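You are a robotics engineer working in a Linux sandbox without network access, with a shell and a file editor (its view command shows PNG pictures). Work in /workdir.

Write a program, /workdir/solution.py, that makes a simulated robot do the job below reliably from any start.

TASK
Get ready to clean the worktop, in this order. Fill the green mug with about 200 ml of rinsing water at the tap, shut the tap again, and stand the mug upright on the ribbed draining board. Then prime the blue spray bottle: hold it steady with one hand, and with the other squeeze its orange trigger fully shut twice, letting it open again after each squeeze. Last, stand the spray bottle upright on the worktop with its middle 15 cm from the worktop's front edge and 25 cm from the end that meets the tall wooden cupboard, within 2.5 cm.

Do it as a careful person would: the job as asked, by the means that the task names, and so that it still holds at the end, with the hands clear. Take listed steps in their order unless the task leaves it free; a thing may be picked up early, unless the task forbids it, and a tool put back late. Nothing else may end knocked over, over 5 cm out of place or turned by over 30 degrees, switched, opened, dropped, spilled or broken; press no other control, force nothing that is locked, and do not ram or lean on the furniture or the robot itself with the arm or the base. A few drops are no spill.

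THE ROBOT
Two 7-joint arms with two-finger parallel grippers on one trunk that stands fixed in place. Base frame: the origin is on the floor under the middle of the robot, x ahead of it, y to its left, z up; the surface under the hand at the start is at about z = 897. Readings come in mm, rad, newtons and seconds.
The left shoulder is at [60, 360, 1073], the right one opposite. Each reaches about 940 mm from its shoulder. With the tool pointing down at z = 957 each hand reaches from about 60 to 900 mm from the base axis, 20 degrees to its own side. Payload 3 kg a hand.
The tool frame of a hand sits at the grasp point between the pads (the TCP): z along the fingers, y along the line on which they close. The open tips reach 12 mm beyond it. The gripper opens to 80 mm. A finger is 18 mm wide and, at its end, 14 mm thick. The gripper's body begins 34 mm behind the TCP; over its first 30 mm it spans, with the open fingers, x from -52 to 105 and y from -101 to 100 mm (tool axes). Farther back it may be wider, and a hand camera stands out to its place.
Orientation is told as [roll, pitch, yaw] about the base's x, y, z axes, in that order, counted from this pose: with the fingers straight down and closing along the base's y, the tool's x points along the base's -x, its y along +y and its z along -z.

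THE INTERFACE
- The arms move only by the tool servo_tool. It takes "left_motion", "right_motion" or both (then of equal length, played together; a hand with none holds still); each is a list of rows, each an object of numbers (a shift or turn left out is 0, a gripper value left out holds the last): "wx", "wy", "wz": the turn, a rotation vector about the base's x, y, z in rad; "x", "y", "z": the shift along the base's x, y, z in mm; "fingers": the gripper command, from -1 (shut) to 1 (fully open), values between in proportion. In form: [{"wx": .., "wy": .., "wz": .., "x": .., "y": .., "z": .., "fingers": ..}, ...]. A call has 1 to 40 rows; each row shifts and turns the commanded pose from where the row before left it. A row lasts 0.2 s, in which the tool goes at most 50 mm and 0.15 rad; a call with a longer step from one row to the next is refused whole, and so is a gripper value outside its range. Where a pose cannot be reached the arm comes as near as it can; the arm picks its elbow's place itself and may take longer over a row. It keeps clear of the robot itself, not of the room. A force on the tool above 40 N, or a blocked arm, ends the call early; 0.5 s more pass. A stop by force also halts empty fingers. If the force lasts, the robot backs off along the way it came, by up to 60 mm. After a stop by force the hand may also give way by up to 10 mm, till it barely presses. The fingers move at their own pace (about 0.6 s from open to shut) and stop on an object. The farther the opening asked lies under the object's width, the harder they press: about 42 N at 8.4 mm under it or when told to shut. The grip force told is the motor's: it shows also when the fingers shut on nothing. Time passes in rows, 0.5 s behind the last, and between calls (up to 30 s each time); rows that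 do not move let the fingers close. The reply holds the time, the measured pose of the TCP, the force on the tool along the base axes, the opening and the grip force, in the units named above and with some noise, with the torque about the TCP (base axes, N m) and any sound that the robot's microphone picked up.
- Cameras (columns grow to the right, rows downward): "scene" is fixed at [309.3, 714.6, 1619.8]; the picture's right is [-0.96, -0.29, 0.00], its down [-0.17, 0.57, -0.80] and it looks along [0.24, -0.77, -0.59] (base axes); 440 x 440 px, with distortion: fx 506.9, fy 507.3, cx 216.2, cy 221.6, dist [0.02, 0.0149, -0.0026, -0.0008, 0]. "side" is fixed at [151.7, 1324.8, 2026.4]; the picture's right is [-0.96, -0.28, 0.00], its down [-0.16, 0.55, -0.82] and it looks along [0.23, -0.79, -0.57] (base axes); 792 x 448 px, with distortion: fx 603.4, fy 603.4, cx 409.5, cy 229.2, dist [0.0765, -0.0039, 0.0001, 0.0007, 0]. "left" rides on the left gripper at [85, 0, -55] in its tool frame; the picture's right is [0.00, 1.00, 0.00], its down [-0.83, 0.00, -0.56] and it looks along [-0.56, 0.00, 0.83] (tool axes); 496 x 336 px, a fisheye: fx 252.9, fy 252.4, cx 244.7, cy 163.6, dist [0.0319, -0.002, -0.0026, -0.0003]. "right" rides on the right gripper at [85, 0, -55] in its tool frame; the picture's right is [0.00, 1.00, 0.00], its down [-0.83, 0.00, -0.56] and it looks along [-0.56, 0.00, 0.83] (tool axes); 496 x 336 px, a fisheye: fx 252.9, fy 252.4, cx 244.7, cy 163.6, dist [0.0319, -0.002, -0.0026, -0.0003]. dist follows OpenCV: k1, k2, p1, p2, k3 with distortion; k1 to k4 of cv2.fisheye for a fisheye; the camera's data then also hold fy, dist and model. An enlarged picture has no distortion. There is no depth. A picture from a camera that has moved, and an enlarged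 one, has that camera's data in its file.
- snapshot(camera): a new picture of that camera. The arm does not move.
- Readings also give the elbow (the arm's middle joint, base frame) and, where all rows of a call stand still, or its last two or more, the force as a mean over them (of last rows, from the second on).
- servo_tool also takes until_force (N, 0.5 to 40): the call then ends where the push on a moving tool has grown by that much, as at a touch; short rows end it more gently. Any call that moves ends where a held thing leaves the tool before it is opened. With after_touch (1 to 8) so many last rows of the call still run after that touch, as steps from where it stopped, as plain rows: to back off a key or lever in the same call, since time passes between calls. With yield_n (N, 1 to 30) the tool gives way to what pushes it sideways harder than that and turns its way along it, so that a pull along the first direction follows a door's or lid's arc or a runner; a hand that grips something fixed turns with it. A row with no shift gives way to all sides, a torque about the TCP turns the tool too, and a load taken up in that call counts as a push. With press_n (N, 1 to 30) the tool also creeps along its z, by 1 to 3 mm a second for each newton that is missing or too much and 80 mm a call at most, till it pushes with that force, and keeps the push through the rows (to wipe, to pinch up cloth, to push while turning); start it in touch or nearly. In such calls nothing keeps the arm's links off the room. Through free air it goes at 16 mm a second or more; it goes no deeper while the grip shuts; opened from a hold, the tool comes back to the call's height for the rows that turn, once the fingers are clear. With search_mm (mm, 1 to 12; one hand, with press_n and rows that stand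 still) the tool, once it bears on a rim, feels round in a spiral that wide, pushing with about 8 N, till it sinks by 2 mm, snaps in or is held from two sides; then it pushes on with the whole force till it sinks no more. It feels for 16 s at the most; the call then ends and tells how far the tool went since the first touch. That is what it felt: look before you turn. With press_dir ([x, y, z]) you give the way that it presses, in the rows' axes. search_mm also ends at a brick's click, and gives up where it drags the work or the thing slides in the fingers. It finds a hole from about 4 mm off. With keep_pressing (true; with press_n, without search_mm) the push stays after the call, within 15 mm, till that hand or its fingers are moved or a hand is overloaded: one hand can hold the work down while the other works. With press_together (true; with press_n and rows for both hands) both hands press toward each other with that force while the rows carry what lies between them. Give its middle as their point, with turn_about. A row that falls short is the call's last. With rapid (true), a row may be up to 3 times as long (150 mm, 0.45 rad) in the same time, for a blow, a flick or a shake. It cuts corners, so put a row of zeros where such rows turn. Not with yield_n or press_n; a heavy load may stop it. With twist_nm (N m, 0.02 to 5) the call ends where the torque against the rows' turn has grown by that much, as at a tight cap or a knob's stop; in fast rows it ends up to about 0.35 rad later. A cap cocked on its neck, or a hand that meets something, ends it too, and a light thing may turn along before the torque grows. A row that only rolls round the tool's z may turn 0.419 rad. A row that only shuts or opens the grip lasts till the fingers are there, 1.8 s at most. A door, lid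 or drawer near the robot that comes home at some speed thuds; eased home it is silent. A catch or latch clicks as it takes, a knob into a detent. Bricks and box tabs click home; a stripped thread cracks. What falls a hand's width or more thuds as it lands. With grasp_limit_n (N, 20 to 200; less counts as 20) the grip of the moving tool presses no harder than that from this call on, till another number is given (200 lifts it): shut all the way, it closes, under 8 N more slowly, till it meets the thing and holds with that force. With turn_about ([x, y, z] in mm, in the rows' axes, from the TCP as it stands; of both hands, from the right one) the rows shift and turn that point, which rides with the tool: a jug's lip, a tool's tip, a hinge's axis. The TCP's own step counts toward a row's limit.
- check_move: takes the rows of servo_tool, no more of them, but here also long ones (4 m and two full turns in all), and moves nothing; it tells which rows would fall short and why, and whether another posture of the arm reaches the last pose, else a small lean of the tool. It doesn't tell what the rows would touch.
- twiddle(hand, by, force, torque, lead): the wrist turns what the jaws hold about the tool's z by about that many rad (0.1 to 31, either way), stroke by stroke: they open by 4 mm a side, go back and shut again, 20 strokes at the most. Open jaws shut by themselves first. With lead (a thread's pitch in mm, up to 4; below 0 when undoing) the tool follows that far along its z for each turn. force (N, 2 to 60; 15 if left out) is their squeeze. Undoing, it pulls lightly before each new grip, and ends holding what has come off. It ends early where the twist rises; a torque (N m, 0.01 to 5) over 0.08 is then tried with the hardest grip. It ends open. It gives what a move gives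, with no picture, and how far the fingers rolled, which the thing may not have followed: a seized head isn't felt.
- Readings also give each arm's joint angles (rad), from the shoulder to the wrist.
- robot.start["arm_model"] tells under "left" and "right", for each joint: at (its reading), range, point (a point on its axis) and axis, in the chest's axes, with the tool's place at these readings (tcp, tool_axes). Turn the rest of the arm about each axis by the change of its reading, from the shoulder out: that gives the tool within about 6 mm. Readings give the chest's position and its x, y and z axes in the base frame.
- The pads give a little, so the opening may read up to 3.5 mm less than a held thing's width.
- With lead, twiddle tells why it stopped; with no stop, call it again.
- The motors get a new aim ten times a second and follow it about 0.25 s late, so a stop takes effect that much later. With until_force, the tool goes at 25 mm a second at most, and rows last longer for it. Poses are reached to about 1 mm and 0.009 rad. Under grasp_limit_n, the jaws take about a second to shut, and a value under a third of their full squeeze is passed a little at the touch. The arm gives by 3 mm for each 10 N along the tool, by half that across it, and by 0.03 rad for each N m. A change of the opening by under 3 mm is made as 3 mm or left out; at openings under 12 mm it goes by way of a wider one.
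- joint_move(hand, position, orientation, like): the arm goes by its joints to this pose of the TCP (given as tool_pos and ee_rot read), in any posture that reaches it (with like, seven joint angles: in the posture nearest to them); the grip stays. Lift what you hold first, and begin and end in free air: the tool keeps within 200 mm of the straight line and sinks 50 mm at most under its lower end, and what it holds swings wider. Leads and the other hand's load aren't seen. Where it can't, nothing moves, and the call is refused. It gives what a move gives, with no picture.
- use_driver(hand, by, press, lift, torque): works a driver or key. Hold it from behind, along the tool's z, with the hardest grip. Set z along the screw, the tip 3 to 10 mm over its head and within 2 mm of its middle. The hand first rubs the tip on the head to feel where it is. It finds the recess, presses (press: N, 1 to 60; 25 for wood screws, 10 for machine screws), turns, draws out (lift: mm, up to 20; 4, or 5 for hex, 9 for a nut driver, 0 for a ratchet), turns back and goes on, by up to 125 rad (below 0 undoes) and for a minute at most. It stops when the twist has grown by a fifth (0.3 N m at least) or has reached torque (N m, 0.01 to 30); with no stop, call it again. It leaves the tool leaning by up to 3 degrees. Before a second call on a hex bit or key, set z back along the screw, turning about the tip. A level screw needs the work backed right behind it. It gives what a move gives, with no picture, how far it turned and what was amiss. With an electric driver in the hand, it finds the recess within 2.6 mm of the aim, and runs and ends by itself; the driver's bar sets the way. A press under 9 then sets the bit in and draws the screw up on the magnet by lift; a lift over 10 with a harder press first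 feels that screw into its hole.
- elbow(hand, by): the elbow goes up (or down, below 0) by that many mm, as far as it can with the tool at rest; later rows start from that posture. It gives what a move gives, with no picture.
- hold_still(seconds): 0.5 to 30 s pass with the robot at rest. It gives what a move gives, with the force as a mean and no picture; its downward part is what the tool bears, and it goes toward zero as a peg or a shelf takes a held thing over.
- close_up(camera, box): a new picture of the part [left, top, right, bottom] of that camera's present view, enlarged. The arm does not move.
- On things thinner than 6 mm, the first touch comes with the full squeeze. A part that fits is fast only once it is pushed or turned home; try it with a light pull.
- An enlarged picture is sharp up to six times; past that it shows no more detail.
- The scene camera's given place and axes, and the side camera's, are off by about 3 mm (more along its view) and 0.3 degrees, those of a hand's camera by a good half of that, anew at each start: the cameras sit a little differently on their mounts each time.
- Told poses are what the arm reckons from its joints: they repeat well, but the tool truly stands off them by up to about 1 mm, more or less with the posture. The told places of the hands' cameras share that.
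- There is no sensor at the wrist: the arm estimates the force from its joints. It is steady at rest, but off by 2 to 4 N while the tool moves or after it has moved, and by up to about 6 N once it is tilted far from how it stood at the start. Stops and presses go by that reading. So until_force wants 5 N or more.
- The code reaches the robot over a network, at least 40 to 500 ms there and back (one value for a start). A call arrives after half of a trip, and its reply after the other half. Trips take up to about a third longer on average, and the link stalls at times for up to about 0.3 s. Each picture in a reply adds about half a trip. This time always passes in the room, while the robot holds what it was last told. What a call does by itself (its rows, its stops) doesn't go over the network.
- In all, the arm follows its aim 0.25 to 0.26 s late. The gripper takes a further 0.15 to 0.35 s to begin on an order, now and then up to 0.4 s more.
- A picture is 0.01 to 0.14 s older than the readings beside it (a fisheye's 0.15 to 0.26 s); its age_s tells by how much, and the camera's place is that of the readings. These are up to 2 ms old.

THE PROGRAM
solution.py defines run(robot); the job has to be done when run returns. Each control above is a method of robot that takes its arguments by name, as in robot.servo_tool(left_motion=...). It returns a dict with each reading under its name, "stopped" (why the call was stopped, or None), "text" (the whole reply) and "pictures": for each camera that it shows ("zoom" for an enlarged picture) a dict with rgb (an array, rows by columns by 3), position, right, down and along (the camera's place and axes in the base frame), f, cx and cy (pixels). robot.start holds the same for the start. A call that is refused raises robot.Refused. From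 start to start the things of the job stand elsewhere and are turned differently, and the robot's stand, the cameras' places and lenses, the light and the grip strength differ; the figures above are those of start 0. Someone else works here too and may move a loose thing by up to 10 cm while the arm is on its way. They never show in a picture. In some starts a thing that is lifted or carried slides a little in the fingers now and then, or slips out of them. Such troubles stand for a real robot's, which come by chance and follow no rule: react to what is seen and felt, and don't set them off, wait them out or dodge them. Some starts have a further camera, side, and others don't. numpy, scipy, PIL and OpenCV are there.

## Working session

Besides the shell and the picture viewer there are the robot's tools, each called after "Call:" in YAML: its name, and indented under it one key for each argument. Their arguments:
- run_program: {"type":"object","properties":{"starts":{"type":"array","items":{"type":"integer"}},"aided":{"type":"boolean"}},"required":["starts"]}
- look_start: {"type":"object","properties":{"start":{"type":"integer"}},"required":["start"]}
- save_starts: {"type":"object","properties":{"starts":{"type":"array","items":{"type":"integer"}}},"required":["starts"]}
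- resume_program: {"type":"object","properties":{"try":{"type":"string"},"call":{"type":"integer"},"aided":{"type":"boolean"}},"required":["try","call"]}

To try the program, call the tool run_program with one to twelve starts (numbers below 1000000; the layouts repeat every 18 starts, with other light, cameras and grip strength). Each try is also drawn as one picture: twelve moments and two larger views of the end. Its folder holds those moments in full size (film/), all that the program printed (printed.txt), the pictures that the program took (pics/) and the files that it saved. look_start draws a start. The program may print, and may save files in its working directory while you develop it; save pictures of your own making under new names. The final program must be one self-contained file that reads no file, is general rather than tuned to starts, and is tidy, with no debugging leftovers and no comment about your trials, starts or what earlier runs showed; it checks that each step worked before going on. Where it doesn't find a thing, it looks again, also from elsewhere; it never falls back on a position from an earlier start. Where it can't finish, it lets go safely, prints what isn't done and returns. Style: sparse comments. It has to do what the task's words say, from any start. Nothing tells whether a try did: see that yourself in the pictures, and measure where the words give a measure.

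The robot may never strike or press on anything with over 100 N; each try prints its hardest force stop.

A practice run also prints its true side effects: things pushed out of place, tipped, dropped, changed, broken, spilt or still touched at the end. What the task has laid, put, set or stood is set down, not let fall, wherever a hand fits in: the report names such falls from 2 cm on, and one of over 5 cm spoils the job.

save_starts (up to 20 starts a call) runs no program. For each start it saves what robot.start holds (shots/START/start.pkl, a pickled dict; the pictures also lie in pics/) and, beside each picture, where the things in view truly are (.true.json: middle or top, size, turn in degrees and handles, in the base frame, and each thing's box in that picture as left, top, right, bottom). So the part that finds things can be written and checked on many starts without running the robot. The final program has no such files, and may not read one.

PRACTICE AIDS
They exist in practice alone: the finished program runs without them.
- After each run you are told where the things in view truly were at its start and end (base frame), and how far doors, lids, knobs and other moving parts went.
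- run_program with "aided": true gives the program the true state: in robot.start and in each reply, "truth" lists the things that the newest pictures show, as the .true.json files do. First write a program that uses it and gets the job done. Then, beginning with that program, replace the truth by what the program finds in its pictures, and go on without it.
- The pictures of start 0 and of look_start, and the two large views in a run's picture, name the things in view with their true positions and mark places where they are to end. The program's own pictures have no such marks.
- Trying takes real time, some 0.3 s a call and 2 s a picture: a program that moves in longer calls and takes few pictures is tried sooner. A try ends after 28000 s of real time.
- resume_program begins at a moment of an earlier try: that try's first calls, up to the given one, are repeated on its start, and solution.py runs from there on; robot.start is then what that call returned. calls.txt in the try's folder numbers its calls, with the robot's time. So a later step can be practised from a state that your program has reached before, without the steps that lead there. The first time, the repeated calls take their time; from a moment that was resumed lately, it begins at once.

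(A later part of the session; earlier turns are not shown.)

Call:
run_program:
  starts: [74,77,80,83,84,88,450001,450003,900000,900007,900014,900017]
  aided: false

```text
start 74: the program ran to its end; ended at 299 s after 143 calls; force stops 0; side effects: none; picture: runs/018_start74/film.png
truly, at the start (base frame, mm): mug middle [407.0, -240.0, 947.0], turned -105.0 degrees; draining board top [760.0, 175.0, 892.0], turned -90.0 degrees; spray bottle middle [433.0, 20.0, 1035.0], turned 90.0 degrees; worktop middle [675.0, 649.0, 881.0], turned -90.0 degrees; cooker hood high fan button middle [604.0, 387.0, 1562.0], slid to -0.0 (shut 0.0, open 2.0); cooker hood low fan button middle [604.0, 422.0, 1562.0], slid to -0.0 (shut 0.0, open 2.0); cooker hood light button middle [604.0, 472.0, 1562.0], slid to -0.0 (shut 0.0, open 2.0)
truly, at the end (base frame, mm): mug middle [735.0, 154.0, 940.0], turned -140.0 degrees; draining board top [760.0, 175.0, 892.0], turned -90.0 degrees; spray bottle middle [399.0, -254.0, 1035.0], turned 83.0 degrees; spray bottle trigger middle [395.0, -291.0, 1125.0], turned to -0.0 degrees (shut 0.0, open 20.0); worktop middle [675.0, 649.0, 881.0], turned -90.0 degrees; cooker hood high fan button middle [604.0, 387.0, 1562.0], slid to -0.0 (shut 0.0, open 2.0); cooker hood low fan button middle [604.0, 422.0, 1562.0], slid to -0.0 (shut 0.0, open 2.0); cooker hood light button middle [604.0, 472.0, 1562.0], slid to -0.0 (shut 0.0, open 2.0)
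truly, parts that move: cooker hood high fan button slides from 0 (shut) to 2 (open) mm: -0 at the start, -0 to -0 on the way, -0 at the end; cooker hood low fan button slides from 0 (shut) to 2 (open) mm: -0 at the start, -0 to -0 on the way, -0 at the end; cooker hood light button slides from 0 (shut) to 2 (open) mm: -0 at the start, -0 to -0 on the way, -0 at the end; spray bottle trigger turns from 0 (shut) to 20 (open) degrees: -0 at the start, -0 to 20 on the way, -0 at the end; front ring knob turns from 0 (shut) to 270 (open) degrees: 0 at the start, 0 to 0 on the way, 0 at the end; dishwasher program dial turns from 0 (shut) to 240 (open) degrees: 0 at the start, 0 to 0 on the way, 0 at the end; back ring knob turns from 0 (shut) to 270 (open) degrees: 0 at the start, 0 to 0 on the way, 0 at the end; tap lever turns from 0 (shut) to 28 (open) degrees: -0 at the start, -0 to 7.2 on the way, 0 at the end
The mug stands on the draining board with 204 ml of water.
The spray bottle is primed.
The spray bottle stands in its place.

start 77: the program ran to its end; ended at 301 s after 138 calls; force stops 0; side effects: none; picture: runs/018_start77/film.png
truly, at the start (base frame, mm): mug middle [452.0, -132.0, 947.0], turned -19.0 degrees; draining board top [760.0, 225.0, 892.0], turned -90.0 degrees; spray bottle middle [447.0, 157.0, 1035.0], turned 90.0 degrees; spray bottle trigger middle [447.0, 121.0, 1125.0], turned to -0.0 degrees (shut 0.0, open 20.0); worktop middle [675.0, 699.0, 881.0], turned -90.0 degrees; cooker hood high fan button middle [604.0, 437.0, 1562.0], slid to -0.0 (shut 0.0, open 2.0); cooker hood low fan button middle [604.0, 472.0, 1562.0], slid to -0.0 (shut 0.0, open 2.0); tap lever middle [897.0, 11.0, 1041.0], turned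 to -0.0 degrees (shut 0.0, open 28.0)
truly, at the end (base frame, mm): mug middle [731.0, 173.0, 939.0], turned -127.0 degrees; draining board top [760.0, 225.0, 892.0], turned -90.0 degrees; spray bottle middle [398.0, -206.0, 1035.0], turned 83.0 degrees; spray bottle trigger middle [394.0, -243.0, 1125.0], turned to -0.0 degrees (shut 0.0, open 20.0); worktop middle [675.0, 699.0, 881.0], turned -90.0 degrees; cooker hood high fan button middle [604.0, 437.0, 1562.0], slid to -0.0 (shut 0.0, open 2.0); cooker hood low fan button middle [604.0, 472.0, 1562.0], slid to -0.0 (shut 0.0, open 2.0); cooker hood light button middle [604.0, 522.0, 1562.0], slid to -0.0 (shut 0.0, open 2.0)
truly, parts that move: spray bottle trigger turns from 0 (shut) to 20 (open) degrees: -0 at the start, -0 to 20 on the way, -0 at the end; cooker hood high fan button slides from 0 (shut) to 2 (open) mm: -0 at the start, -0 to -0 on the way, -0 at the end; cooker hood low fan button slides from 0 (shut) to 2 (open) mm: -0 at the start, -0 to -0 on the way, -0 at the end; tap lever turns from 0 (shut) to 28 (open) degrees: -0 at the start, -0 to 7.4 on the way, 0 at the end; cooker hood light button slides from 0 (shut) to 2 (open) mm: -0 at the start, -0 to -0 on the way, -0 at the end; front ring knob turns from 0 (shut) to 270 (open) degrees: 0 at the start, 0 to 0 on the way, 0 at the end; dishwasher program dial turns from 0 (shut) to 240 (open) degrees: 0 at the start, 0 to 0 on the way, 0 at the end; back ring knob turns from 0 (shut) to 270 (open) degrees: 0 at the start, 0 to 0 on the way, 0 at the end
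The mug stands on the draining board with 202 ml of water.
The spray bottle is primed.
The spray bottle stands in its place.

start 80: the program ran to its end; ended at 264 s after 141 calls; force stops 0; side effects: none; picture: runs/018_start80/film.png
truly, at the start (base frame, mm): mug middle [466.0, -178.0, 947.0], turned 73.0 degrees; draining board top [760.0, 225.0, 892.0], turned -90.0 degrees; spray bottle middle [485.0, 103.0, 1035.0], turned 90.0 degrees; spray bottle trigger middle [485.0, 67.0, 1125.0], turned to -0.0 degrees (shut 0.0, open 20.0); worktop middle [675.0, 699.0, 881.0], turned -90.0 degrees; tap lever middle [897.0, 11.0, 1041.0], turned to -0.0 degrees (shut 0.0, open 28.0)
truly, at the end (base frame, mm): mug middle [751.0, 205.0, 940.0], turned 66.0 degrees; draining board top [760.0, 225.0, 892.0], turned -90.0 degrees; spray bottle middle [399.0, -203.0, 1035.0], turned 84.0 degrees; spray bottle trigger middle [395.0, -240.0, 1125.0], turned to -0.0 degrees (shut 0.0, open 20.0); worktop middle [675.0, 699.0, 881.0], turned -90.0 degrees
truly, parts that move: spray bottle trigger turns from 0 (shut) to 20 (open) degrees: -0 at the start, -0 to 20 on the way, -0 at the end; tap lever turns from 0 (shut) to 28 (open) degrees: -0 at the start, -0 to 7.3 on the way, 0 at the end; front ring knob turns from 0 (shut) to 270 (open) degrees: 0 at the start, 0 to 0 on the way, 0 at the end; tap spout turns from 0 (shut) to 62 (open) degrees: 45 at the start, 45 to 45 on the way, 45 at the end; back ring knob turns from 0 (shut) to 270 (open) degrees: 0 at the start, 0 to 0 on the way, 0 at the end; tap temperature dome turns from -45 (shut) to 45 (open) degrees: 0 at the start, -0.2 to 0.3 on the way, 0.2 at the end; washing-up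 liquid pump slides from 0 (shut) to 7 (open) mm: -0 at the start, -0 to -0 on the way, -0 at the end
The mug stands on the draining board with 200 ml of water.
The spray bottle is primed.
The spray bottle stands in its place.

start 83: the program ran to its end; ended at 257 s after 138 calls; force stops 0; side effects: none; picture: runs/018_start83/film.png
truly, at the start (base frame, mm): mug middle [342.0, -27.0, 947.0], turned -78.0 degrees; draining board top [760.0, 225.0, 892.0], turned -90.0 degrees; spray bottle middle [467.0, 279.0, 1035.0], turned 90.0 degrees; spray bottle trigger middle [467.0, 243.0, 1125.0], turned to -0.0 degrees (shut 0.0, open 20.0); worktop middle [675.0, 698.0, 881.0], turned -90.0 degrees; cooker hood high fan button middle [604.0, 436.0, 1562.0], slid to -0.0 (shut 0.0, open 2.0); front ring knob middle [613.0, 541.0, 913.0], turned to 0.0 degrees (shut 0.0, open 270.0); saucepan lid middle [813.0, 533.0, 1019.0], turned 125.0 degrees; cooker hood low fan button middle [604.0, 471.0, 1562.0], slid to -0.0 (shut 0.0, open 2.0); tap lever middle [897.0, 11.0, 1041.0], turned to -0.0 degrees (shut 0.0, open 28.0)
truly, at the end (base frame, mm): mug middle [737.0, 180.0, 939.0], turned -132.0 degrees; draining board top [760.0, 225.0, 892.0], turned -90.0 degrees; spray bottle middle [401.0, -201.0, 1035.0], turned 84.0 degrees; spray bottle trigger middle [397.0, -237.0, 1125.0], turned to -0.0 degrees (shut 0.0, open 20.0); worktop middle [675.0, 698.0, 881.0], turned -90.0 degrees; cooker hood high fan button middle [604.0, 436.0, 1562.0], slid to -0.0 (shut 0.0, open 2.0); cooker hood low fan button middle [604.0, 471.0, 1562.0], slid to -0.0 (shut 0.0, open 2.0); cooker hood light button middle [604.0, 521.0, 1562.0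], slid to -0.0 (shut 0.0, open 2.0)
truly, parts that move: spray bottle trigger turns from 0 (shut) to 20 (open) degrees: -0 at the start, -0 to 20 on the way, -0 at the end; cooker hood high fan button slides from 0 (shut) to 2 (open) mm: -0 at the start, -0 to -0 on the way, -0 at the end; front ring knob turns from 0 (shut) to 270 (open) degrees: 0 at the start, 0 to 0 on the way, 0 at the end; cooker hood low fan button slides from 0 (shut) to 2 (open) mm: -0 at the start, -0 to -0 on the way, -0 at the end; tap lever turns from 0 (shut) to 28 (open) degrees: -0 at the start, -0 to 7.4 on the way, -0 at the end; cooker hood light button slides from 0 (shut) to 2 (open) mm: -0 at the start, -0 to -0 on the way, -0 at the end; back ring knob turns from 0 (shut) to 270 (open) degrees: 0 at the start, 0 to 0 on the way, 0 at the end; tap spout turns from 0 (shut) to 62 (open) degrees: 45 at the start, 45 to 45 on the way, 45 at the end
The mug stands on the draining board with 202 ml of water.
The spray bottle is primed.
The spray bottle stands in its place.

start 84: the program ran to its end; ended at 310 s after 154 calls; force stops 0; side effects: none; picture: runs/018_start84/film.png
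truly, at the start (base frame, mm): mug middle [402.0, -171.0, 947.0], turned 12.0 degrees; draining board top [760.0, 175.0, 892.0], turned -90.0 degrees; spray bottle middle [447.0, 112.0, 1035.0], turned 90.0 degrees; spray bottle trigger middle [447.0, 76.0, 1125.0], turned to -0.0 degrees (shut 0.0, open 20.0); worktop middle [675.0, 649.0, 881.0], turned -90.0 degrees; cooker hood high fan button middle [604.0, 387.0, 1562.0], slid to -0.0 (shut 0.0, open 2.0); cooker hood low fan button middle [604.0, 422.0, 1562.0], slid to -0.0 (shut 0.0, open 2.0)
truly, at the end (base frame, mm): mug middle [733.0, 151.0, 940.0], turned -129.0 degrees; draining board top [760.0, 175.0, 892.0], turned -90.0 degrees; spray bottle middle [400.0, -250.0, 1035.0], turned 84.0 degrees; spray bottle trigger middle [396.0, -287.0, 1125.0], turned to -0.0 degrees (shut 0.0, open 20.0); worktop middle [675.0, 649.0, 881.0], turned -90.0 degrees; cooker hood high fan button middle [604.0, 387.0, 1562.0], slid to -0.0 (shut 0.0, open 2.0); cooker hood low fan button middle [604.0, 422.0, 1562.0], slid to -0.0 (shut 0.0, open 2.0); cooker hood light button middle [604.0, 472.0, 1562.0], slid to -0.0 (shut 0.0, open 2.0)
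truly, parts that move: spray bottle trigger turns from 0 (shut) to 20 (open) degrees: -0 at the start, -0 to 20 on the way, -0 at the end; cooker hood high fan button slides from 0 (shut) to 2 (open) mm: -0 at the start, -0 to -0 on the way, -0 at the end; cooker hood low fan button slides from 0 (shut) to 2 (open) mm: -0 at the start, -0 to -0 on the way, -0 at the end; cooker hood light button slides from 0 (shut) to 2 (open) mm: -0 at the start, -0 to -0 on the way, -0 at the end; front ring knob turns from 0 (shut) to 270 (open) degrees: 0 at the start, 0 to 0 on the way, 0 at the end; dishwasher program dial turns from 0 (shut) to 240 (open) degrees: 0 at the start, 0 to 0 on the way, 0 at the end; back ring knob turns from 0 (shut) to 270 (open) degrees: 0 at the start, 0 to 0 on the way, 0 at the end; tap lever turns from 0 (shut) to 28 (open) degrees: -0 at the start, -0 to 6.9 on the way, 0 at the end
Trouble with the mug: it does not stand where it stood.
The mug stands on the draining board with 196 ml of water.
The spray bottle is primed.
The spray bottle stands in its place.

start 88: the program ran to its end; ended at 288 s after 141 calls; force stops 0; side effects: none; picture: runs/018_start88/film.png
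truly, at the start (base frame, mm): mug middle [434.0, -168.0, 947.0], turned -111.0 degrees; draining board top [760.0, 225.0, 892.0], turned -90.0 degrees; spray bottle middle [452.0, 142.0, 1035.0], turned 90.0 degrees; worktop middle [675.0, 699.0, 881.0], turned -90.0 degrees; tap lever middle [897.0, 11.0, 1041.0], turned to -0.0 degrees (shut 0.0, open 28.0)
truly, at the end (base frame, mm): mug middle [733.0, 176.0, 939.0], turned -128.0 degrees; draining board top [760.0, 225.0, 892.0], turned -90.0 degrees; spray bottle middle [399.0, -201.0, 1035.0], turned 84.0 degrees; spray bottle trigger middle [395.0, -238.0, 1125.0], turned to -0.0 degrees (shut 0.0, open 20.0); worktop middle [675.0, 699.0, 881.0], turned -90.0 degrees; cooker hood high fan button middle [604.0, 437.0, 1562.0], slid to -0.0 (shut 0.0, open 2.0); cooker hood low fan button middle [604.0, 472.0, 1562.0], slid to -0.0 (shut 0.0, open 2.0); cooker hood light button middle [604.0, 522.0, 1562.0], slid to -0.0 (shut 0.0, open 2.0)
truly, parts that move: tap lever turns from 0 (shut) to 28 (open) degrees: -0 at the start, -0 to 7.3 on the way, 0 at the end; cooker hood high fan button slides from 0 (shut) to 2 (open) mm: -0 at the start, -0 to -0 on the way, -0 at the end; cooker hood low fan button slides from 0 (shut) to 2 (open) mm: -0 at the start, -0 to -0 on the way, -0 at the end; cooker hood light button slides from 0 (shut) to 2 (open) mm: -0 at the start, -0 to -0 on the way, -0 at the end; spray bottle trigger turns from 0 (shut) to 20 (open) degrees: -0 at the start, -0 to 20 on the way, -0 at the end; front ring knob turns from 0 (shut) to 270 (open) degrees: 0 at the start, 0 to 0 on the way, 0 at the end; back ring knob turns from 0 (shut) to 270 (open) degrees: 0 at the start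, 0 to 0 on the way, 0 at the end; tap spout turns from 0 (shut) to 62 (open) degrees: 45 at the start, 45 to 45 on the way, 45 at the end
The mug stands on the draining board with 202 ml of water.
The spray bottle is primed.
The spray bottle stands in its place.

start 450001: the program ran to its end; ended at 322 s after 140 calls; force stops 0; side effects: none; picture: runs/018_start450001/film.png
truly, at the start (base frame, mm): mug middle [390.0, -181.0, 947.0], turned 15.0 degrees; draining board top [760.0, 225.0, 892.0], turned -90.0 degrees; spray bottle middle [460.0, 133.0, 1035.0], turned 90.0 degrees; spray bottle trigger middle [460.0, 97.0, 1125.0], turned to -0.0 degrees (shut 0.0, open 20.0); worktop middle [675.0, 698.0, 881.0], turned -90.0 degrees; tap lever middle [897.0, 11.0, 1041.0], turned to -0.0 degrees (shut 0.0, open 28.0); tap temperature dome middle [929.0, 14.0, 1018.0], turned to 0.0 degrees (shut -45.0, open 45.0); saucepan lid middle [813.0, 533.0, 1019.0], turned 125.0 degrees; tap spout middle [881.0, -23.0, 971.0], turned to 45.0 degrees (shut 0.0, open 62.0); front ring knob middle [613.0, 541.0, 913.0], turned to 0.0 degrees (shut 0.0, open 270.0)
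truly, at the end (base frame, mm): mug middle [733.0, 177.0, 939.0], turned -125.0 degrees; draining board top [760.0, 225.0, 892.0], turned -90.0 degrees; spray bottle middle [399.0, -200.0, 1035.0], turned 84.0 degrees; spray bottle trigger middle [395.0, -237.0, 1125.0], turned to -0.0 degrees (shut 0.0, open 20.0); worktop middle [675.0, 698.0, 881.0], turned -90.0 degrees
truly, parts that move: spray bottle trigger turns from 0 (shut) to 20 (open) degrees: -0 at the start, -0 to 20 on the way, -0 at the end; tap lever turns from 0 (shut) to 28 (open) degrees: -0 at the start, -0 to 7.6 on the way, 0 at the end; tap temperature dome turns from -45 (shut) to 45 (open) degrees: 0 at the start, 0 to 1 on the way, 0.9 at the end; tap spout turns from 0 (shut) to 62 (open) degrees: 45 at the start, 45 to 45 on the way, 45 at the end; front ring knob turns from 0 (shut) to 270 (open) degrees: 0 at the start, 0 to 0 on the way, 0 at the end; dishwasher start button slides from 0 (shut) to 2 (open) mm: -0 at the start, -0 to -0 on the way, -0 at the end; back ring knob turns from 0 (shut) to 270 (open) degrees: 0 at the start, 0 to 0 on the way, 0 at the end; washing-up liquid pump slides from 0 (shut) to 7 (open) mm: -0 at the start, -0 to -0 on the way, -0 at the end
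The mug stands on the draining board with 207 ml of water.
The spray bottle is primed.
The spray bottle stands in its place.

start 450003: the program ran to its end; ended at 275 s after 146 calls; force stops 0; side effects: none; picture: runs/018_start450003/film.png
truly, at the start (base frame, mm): mug middle [364.0, -190.0, 947.0], turned -116.0 degrees; draining board top [760.0, 225.0, 892.0], turned -90.0 degrees; spray bottle middle [428.0, 121.0, 1035.0], turned 90.0 degrees; spray bottle trigger middle [428.0, 85.0, 1125.0], turned to -0.0 degrees (shut 0.0, open 20.0); worktop middle [675.0, 699.0, 881.0], turned -90.0 degrees; cooker hood high fan button middle [604.0, 437.0, 1562.0], slid to -0.0 (shut 0.0, open 2.0); cooker hood low fan button middle [604.0, 472.0, 1562.0], slid to -0.0 (shut 0.0, open 2.0); cooker hood light button middle [604.0, 522.0, 1562.0], slid to -0.0 (shut 0.0, open 2.0); saucepan lid middle [813.0, 533.0, 1019.0], turned 125.0 degrees; front ring knob middle [613.0, 541.0, 913.0], turned to 0.0 degrees (shut 0.0, open 270.0); tap lever middle [897.0, 11.0, 1041.0], turned to -0.0 degrees (shut 0.0, open 28.0)
truly, at the end (base frame, mm): mug middle [732.0, 203.0, 940.0], turned 133.0 degrees; draining board top [760.0, 225.0, 892.0], turned -90.0 degrees; spray bottle middle [399.0, -203.0, 1035.0], turned 84.0 degrees; spray bottle trigger middle [395.0, -240.0, 1125.0], turned to -0.0 degrees (shut 0.0, open 20.0); worktop middle [675.0, 699.0, 881.0], turned -90.0 degrees; cooker hood high fan button middle [604.0, 437.0, 1562.0], slid to -0.0 (shut 0.0, open 2.0); cooker hood low fan button middle [604.0, 472.0, 1562.0], slid to -0.0 (shut 0.0, open 2.0); cooker hood light button middle [604.0, 522.0, 1562.0],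 slid to -0.0 (shut 0.0, open 2.0)
truly, parts that move: spray bottle trigger turns from 0 (shut) to 20 (open) degrees: -0 at the start, -0 to 20 on the way, -0 at the end; cooker hood high fan button slides from 0 (shut) to 2 (open) mm: -0 at the start, -0 to -0 on the way, -0 at the end; cooker hood low fan button slides from 0 (shut) to 2 (open) mm: -0 at the start, -0 to -0 on the way, -0 at the end; cooker hood light button slides from 0 (shut) to 2 (open) mm: -0 at the start, -0 to -0 on the way, -0 at the end; front ring knob turns from 0 (shut) to 270 (open) degrees: 0 at the start, 0 to 0 on the way, 0 at the end; tap lever turns from 0 (shut) to 28 (open) degrees: -0 at the start, -0 to 7.1 on the way, 0 at the end; back ring knob turns from 0 (shut) to 270 (open) degrees: 0 at the start, 0 to 0 on the way, 0 at the end; tap spout turns from 0 (shut) to 62 (open) degrees: 45 at the start, 45 to 45 on the way, 45 at the end
The mug stands on the draining board with 201 ml of water.
The spray bottle is primed.
The spray bottle stands in its place.

start 900000: the program ran to its end; ended at 315 s after 152 calls; force stops 0; side effects: none; picture: runs/018_start900000/film.png
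truly, at the start (base frame, mm): mug middle [378.0, -236.0, 947.0], turned -123.0 degrees; draining board top [760.0, 125.0, 892.0], turned -90.0 degrees; spray bottle middle [489.0, 1.0, 1035.0], turned 90.0 degrees; spray bottle trigger middle [486.0, -35.0, 1126.0], turned to -0.0 degrees (shut 0.0, open 20.0); worktop middle [675.0, 598.0, 881.0], turned -90.0 degrees; saucepan lid middle [813.0, 433.0, 1019.0], turned 125.0 degrees; front ring knob middle [613.0, 441.0, 913.0], turned to 0.0 degrees (shut 0.0, open 270.0)
truly, at the end (base frame, mm): mug middle [731.0, 114.0, 940.0], turned -176.0 degrees; draining board top [760.0, 125.0, 892.0], turned -90.0 degrees; spray bottle middle [400.0, -309.0, 1035.0], turned 83.0 degrees; spray bottle trigger middle [395.0, -345.0, 1125.0], turned to -0.0 degrees (shut 0.0, open 20.0); worktop middle [675.0, 598.0, 881.0], turned -90.0 degrees
truly, parts that move: spray bottle trigger turns from 0 (shut) to 20 (open) degrees: -0 at the start, -0 to 20 on the way, -0 at the end; front ring knob turns from 0 (shut) to 270 (open) degrees: 0 at the start, 0 to 0 on the way, 0 at the end; tap lever turns from 0 (shut) to 28 (open) degrees: -0 at the start, -0 to 6.9 on the way, 0 at the end; tap spout turns from 0 (shut) to 62 (open) degrees: 45 at the start, 45 to 45 on the way, 45 at the end; back ring knob turns from 0 (shut) to 270 (open) degrees: 0 at the start, 0 to 0 on the way, 0 at the end; tap temperature dome turns from -45 (shut) to 45 (open) degrees: 0 at the start, -1.1 to 0 on the way, -0.6 at the end; washing-up liquid pump slides from 0 (shut) to 7 (open) mm: -0 at the start, -0 to -0 on the way, -0 at the end
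Trouble with the spray bottle: it has slid in the fingers.
The mug stands on the draining board with 198 ml of water.
The spray bottle is primed.
The spray bottle stands in its place.

start 900007: the program ran to its end; ended at 312 s after 166 calls; force stops 0; side effects: none; picture: runs/018_start900007/film.png
truly, at the start (base frame, mm): mug middle [414.0, -239.0, 947.0], turned 75.0 degrees; draining board top [760.0, 225.0, 892.0], turned -90.0 degrees; spray bottle middle [491.0, 161.0, 1035.0], turned 90.0 degrees; spray bottle trigger middle [491.0, 125.0, 1125.0], turned to -0.0 degrees (shut 0.0, open 20.0); worktop middle [675.0, 699.0, 881.0], turned -90.0 degrees; tap lever middle [897.0, 11.0, 1041.0], turned to -0.0 degrees (shut 0.0, open 28.0); tap temperature dome middle [929.0, 14.0, 1018.0], turned to 0.0 degrees (shut -45.0, open 45.0); saucepan lid middle [813.0, 533.0, 1019.0], turned 125.0 degrees; tap spout middle [881.0, -22.0, 971.0], turned to 45.0 degrees (shut 0.0, open 62.0); front ring knob middle [613.0, 541.0, 913.0], turned to 0.0 degrees (shut 0.0, open 270.0)
truly, at the end (base frame, mm): mug middle [762.0, 182.0, 940.0], turned -17.0 degrees; draining board top [760.0, 225.0, 892.0], turned -90.0 degrees; spray bottle middle [399.0, -201.0, 1035.0], turned 84.0 degrees; spray bottle trigger middle [396.0, -238.0, 1125.0], turned to -0.0 degrees (shut 0.0, open 20.0); worktop middle [675.0, 699.0, 881.0], turned -90.0 degrees
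truly, parts that move: spray bottle trigger turns from 0 (shut) to 20 (open) degrees: -0 at the start, -0 to 20 on the way, -0 at the end; tap lever turns from 0 (shut) to 28 (open) degrees: -0 at the start, -0 to 7.3 on the way, -0 at the end; tap temperature dome turns from -45 (shut) to 45 (open) degrees: 0 at the start, -1.2 to 0 on the way, -0.7 at the end; tap spout turns from 0 (shut) to 62 (open) degrees: 45 at the start, 45 to 45 on the way, 45 at the end; front ring knob turns from 0 (shut) to 270 (open) degrees: 0 at the start, 0 to 0 on the way, 0 at the end; back ring knob turns from 0 (shut) to 270 (open) degrees: 0 at the start, 0 to 0 on the way, 0 at the end; washing-up liquid pump slides from 0 (shut) to 7 (open) mm: -0 at the start, -0 to -0 on the way, -0 at the end
The mug stands on the draining board with 199 ml of water.
The spray bottle is primed.
The spray bottle stands in its place.

start 900014: the program ran to its end; ended at 309 s after 137 calls; force stops 0; side effects: none; picture: runs/018_start900014/film.png
truly, at the start (base frame, mm): mug middle [411.0, -135.0, 947.0], turned -17.0 degrees; draining board top [810.0, 225.0, 892.0], turned -90.0 degrees; spray bottle middle [500.0, 182.0, 1035.0], turned 90.0 degrees; spray bottle trigger middle [500.0, 146.0, 1125.0], turned to -0.0 degrees (shut 0.0, open 20.0); worktop middle [725.0, 699.0, 881.0], turned -90.0 degrees; cooker hood high fan button middle [654.0, 437.0, 1562.0], slid to -0.0 (shut 0.0, open 2.0); cooker hood low fan button middle [654.0, 472.0, 1562.0], slid to -0.0 (shut 0.0, open 2.0); cooker hood light button middle [654.0, 522.0, 1562.0], slid to -0.0 (shut 0.0, open 2.0)
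truly, at the end (base frame, mm): mug middle [756.0, 149.0, 939.0], turned -127.0 degrees; draining board top [810.0, 225.0, 892.0], turned -90.0 degrees; spray bottle middle [452.0, -203.0, 1035.0], turned 85.0 degrees; spray bottle trigger middle [448.0, -240.0, 1125.0], turned to -0.0 degrees (shut 0.0, open 20.0); worktop middle [725.0, 699.0, 881.0], turned -90.0 degrees; cooker hood high fan button middle [654.0, 437.0, 1562.0], slid to -0.0 (shut 0.0, open 2.0); cooker hood low fan button middle [654.0, 472.0, 1562.0], slid to -0.0 (shut 0.0, open 2.0); cooker hood light button middle [654.0, 522.0, 1562.0], slid to -0.0 (shut 0.0, open 2.0)
truly, parts that move: spray bottle trigger turns from 0 (shut) to 20 (open) degrees: -0 at the start, -0 to 20 on the way, -0 at the end; cooker hood high fan button slides from 0 (shut) to 2 (open) mm: -0 at the start, -0 to -0 on the way, -0 at the end; cooker hood low fan button slides from 0 (shut) to 2 (open) mm: -0 at the start, -0 to -0 on the way, -0 at the end; cooker hood light button slides from 0 (shut) to 2 (open) mm: -0 at the start, -0 to -0 on the way, -0 at the end; front ring knob turns from 0 (shut) to 270 (open) degrees: 0 at the start, 0 to 0 on the way, 0 at the end; dishwasher start button slides from 0 (shut) to 2 (open) mm: -0 at the start, -0 to -0 on the way, -0 at the end; dishwasher program dial turns from 0 (shut) to 240 (open) degrees: 0 at the start, 0 to 0 on the way, 0 at the end; back ring knob turns from 0 (shut) to 270 (open) degrees: 0 at the start, 0 to 0 on the way, 0 at the end
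The mug stands on the draining board with 206 ml of water.
The spray bottle is primed.
The spray bottle stands in its place.

start 900017: the program ran to its end; ended at 319 s after 152 calls; force stops 0; side effects: none; picture: runs/018_start900017/film.png
truly, at the start (base frame, mm): mug middle [477.0, -123.0, 947.0], turned -157.0 degrees; draining board top [810.0, 175.0, 892.0], turned -90.0 degrees; spray bottle middle [487.0, 62.0, 1035.0], turned 90.0 degrees; spray bottle trigger middle [487.0, 26.0, 1125.0], turned to -0.0 degrees (shut 0.0, open 20.0); worktop middle [725.0, 648.0, 881.0], turned -90.0 degrees; front ring knob middle [663.0, 491.0, 913.0], turned to 0.0 degrees (shut 0.0, open 270.0); cooker hood high fan button middle [654.0, 386.0, 1562.0], slid to -0.0 (shut 0.0, open 2.0)
truly, at the end (base frame, mm): mug middle [780.0, 132.0, 940.0], turned -157.0 degrees; draining board top [810.0, 175.0, 892.0], turned -90.0 degrees; spray bottle middle [450.0, -252.0, 1035.0], turned 83.0 degrees; spray bottle trigger middle [445.0, -288.0, 1125.0], turned to -0.0 degrees (shut 0.0, open 20.0); worktop middle [725.0, 648.0, 881.0], turned -90.0 degrees; cooker hood high fan button middle [654.0, 386.0, 1562.0], slid to -0.0 (shut 0.0, open 2.0); cooker hood low fan button middle [654.0, 421.0, 1562.0], slid to -0.0 (shut 0.0, open 2.0)
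truly, parts that move: spray bottle trigger turns from 0 (shut) to 20 (open) degrees: -0 at the start, -0 to 20 on the way, -0 at the end; front ring knob turns from 0 (shut) to 270 (open) degrees: 0 at the start, 0 to 0 on the way, 0 at the end; cooker hood high fan button slides from 0 (shut) to 2 (open) mm: -0 at the start, -0 to -0 on the way, -0 at the end; cooker hood low fan button slides from 0 (shut) to 2 (open) mm: -0 at the start, -0 to -0 on the way, -0 at the end; dishwasher program dial turns from 0 (shut) to 240 (open) degrees: 0 at the start, 0 to 0 on the way, 0 at the end; back ring knob turns from 0 (shut) to 270 (open) degrees: 0 at the start, 0 to 0 on the way, 0 at the end; tap lever turns from 0 (shut) to 28 (open) degrees: -0 at the start, -0 to 7.6 on the way, 0 at the end; tap spout turns from 0 (shut) to 62 (open) degrees: 45 at the start, 45 to 45 on the way, 45 at the end
Trouble with the spray bottle: it has slid in the fingers.
The mug stands on the draining board with 206 ml of water.
The spray bottle is primed.
The spray bottle stands in its place.
```

```bash
cd /workdir; export OMP_NUM_THREADS=1; cat > /tmp/m.py <<'EOF'
import glob, cv2, numpy as np
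ims=[]
for d in sorted(glob.glob('/workdir/runs/018_start*')):
    im=cv2.imread(d+'/film.png')[600:1000,660:1260]
    im=cv2.resize(im,(480,320),interpolation=cv2.INTER_AREA); cv2.putText(im,d.split('start')[1],(6,22),0,0.7,(255,255,255),2); ims.append(im)
cv2.imwrite('/workdir/view/end018.png',np.vstack([np.hstack(ims[i:i+4]) for i in range(0,12,4)]))
EOF
python /tmp/m.py
for r in 014 "015 018"; do echo "== $r"; for x in $r; do cat runs/${x}_start*/printed.txt; done | sed 's/with [0-9]* ml/with N ml/' | cut -c1-120 | sort | uniq -c; done
cat runs/01[58]_start*/printed.txt | grep -o "with [0-9]* ml" | sort | sed -n '1p;$p'; cmp solution.py runs/018_start74/solution.py && echo "final file = last run"
```

```text
== 014
     10 The mug stands on the draining board with N ml of water.
     10 The spray bottle is primed.
     10 The spray bottle stands in its place.
      2 Trouble with the mug: it does not stand where it stood.
      4 Trouble with the spray bottle: it has slid in the fingers.
      1 Trouble with the spray bottle: the left hand did not arrive (stopped in row 16 (left hand): the held thing left the tool
== 015 018
     24 The mug stands on the draining board with N ml of water.
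     24 The spray bottle is primed.
     24 The spray bottle stands in its place.
      2 Trouble with the mug: it does not stand where it stood.
      7 Trouble with the spray bottle: it has slid in the fingers.
with 196 ml
with 209 ml
final file = last run
```

View /workdir/view/end018.png

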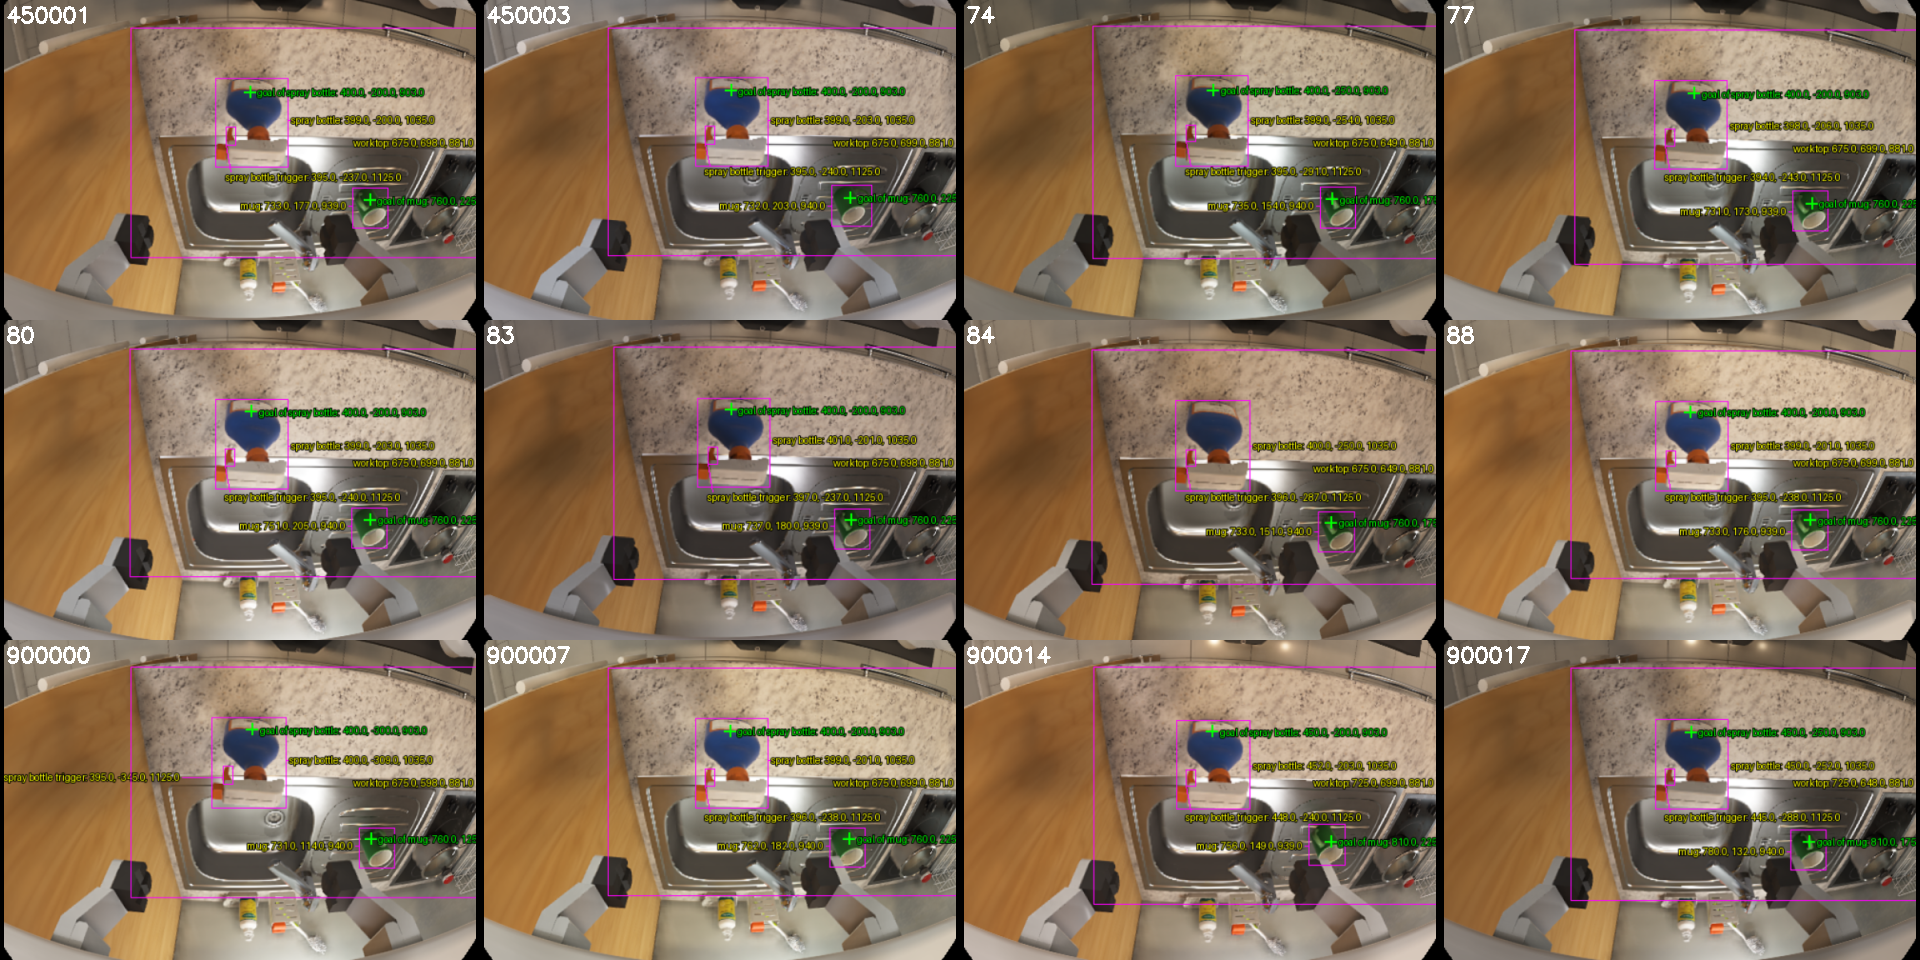

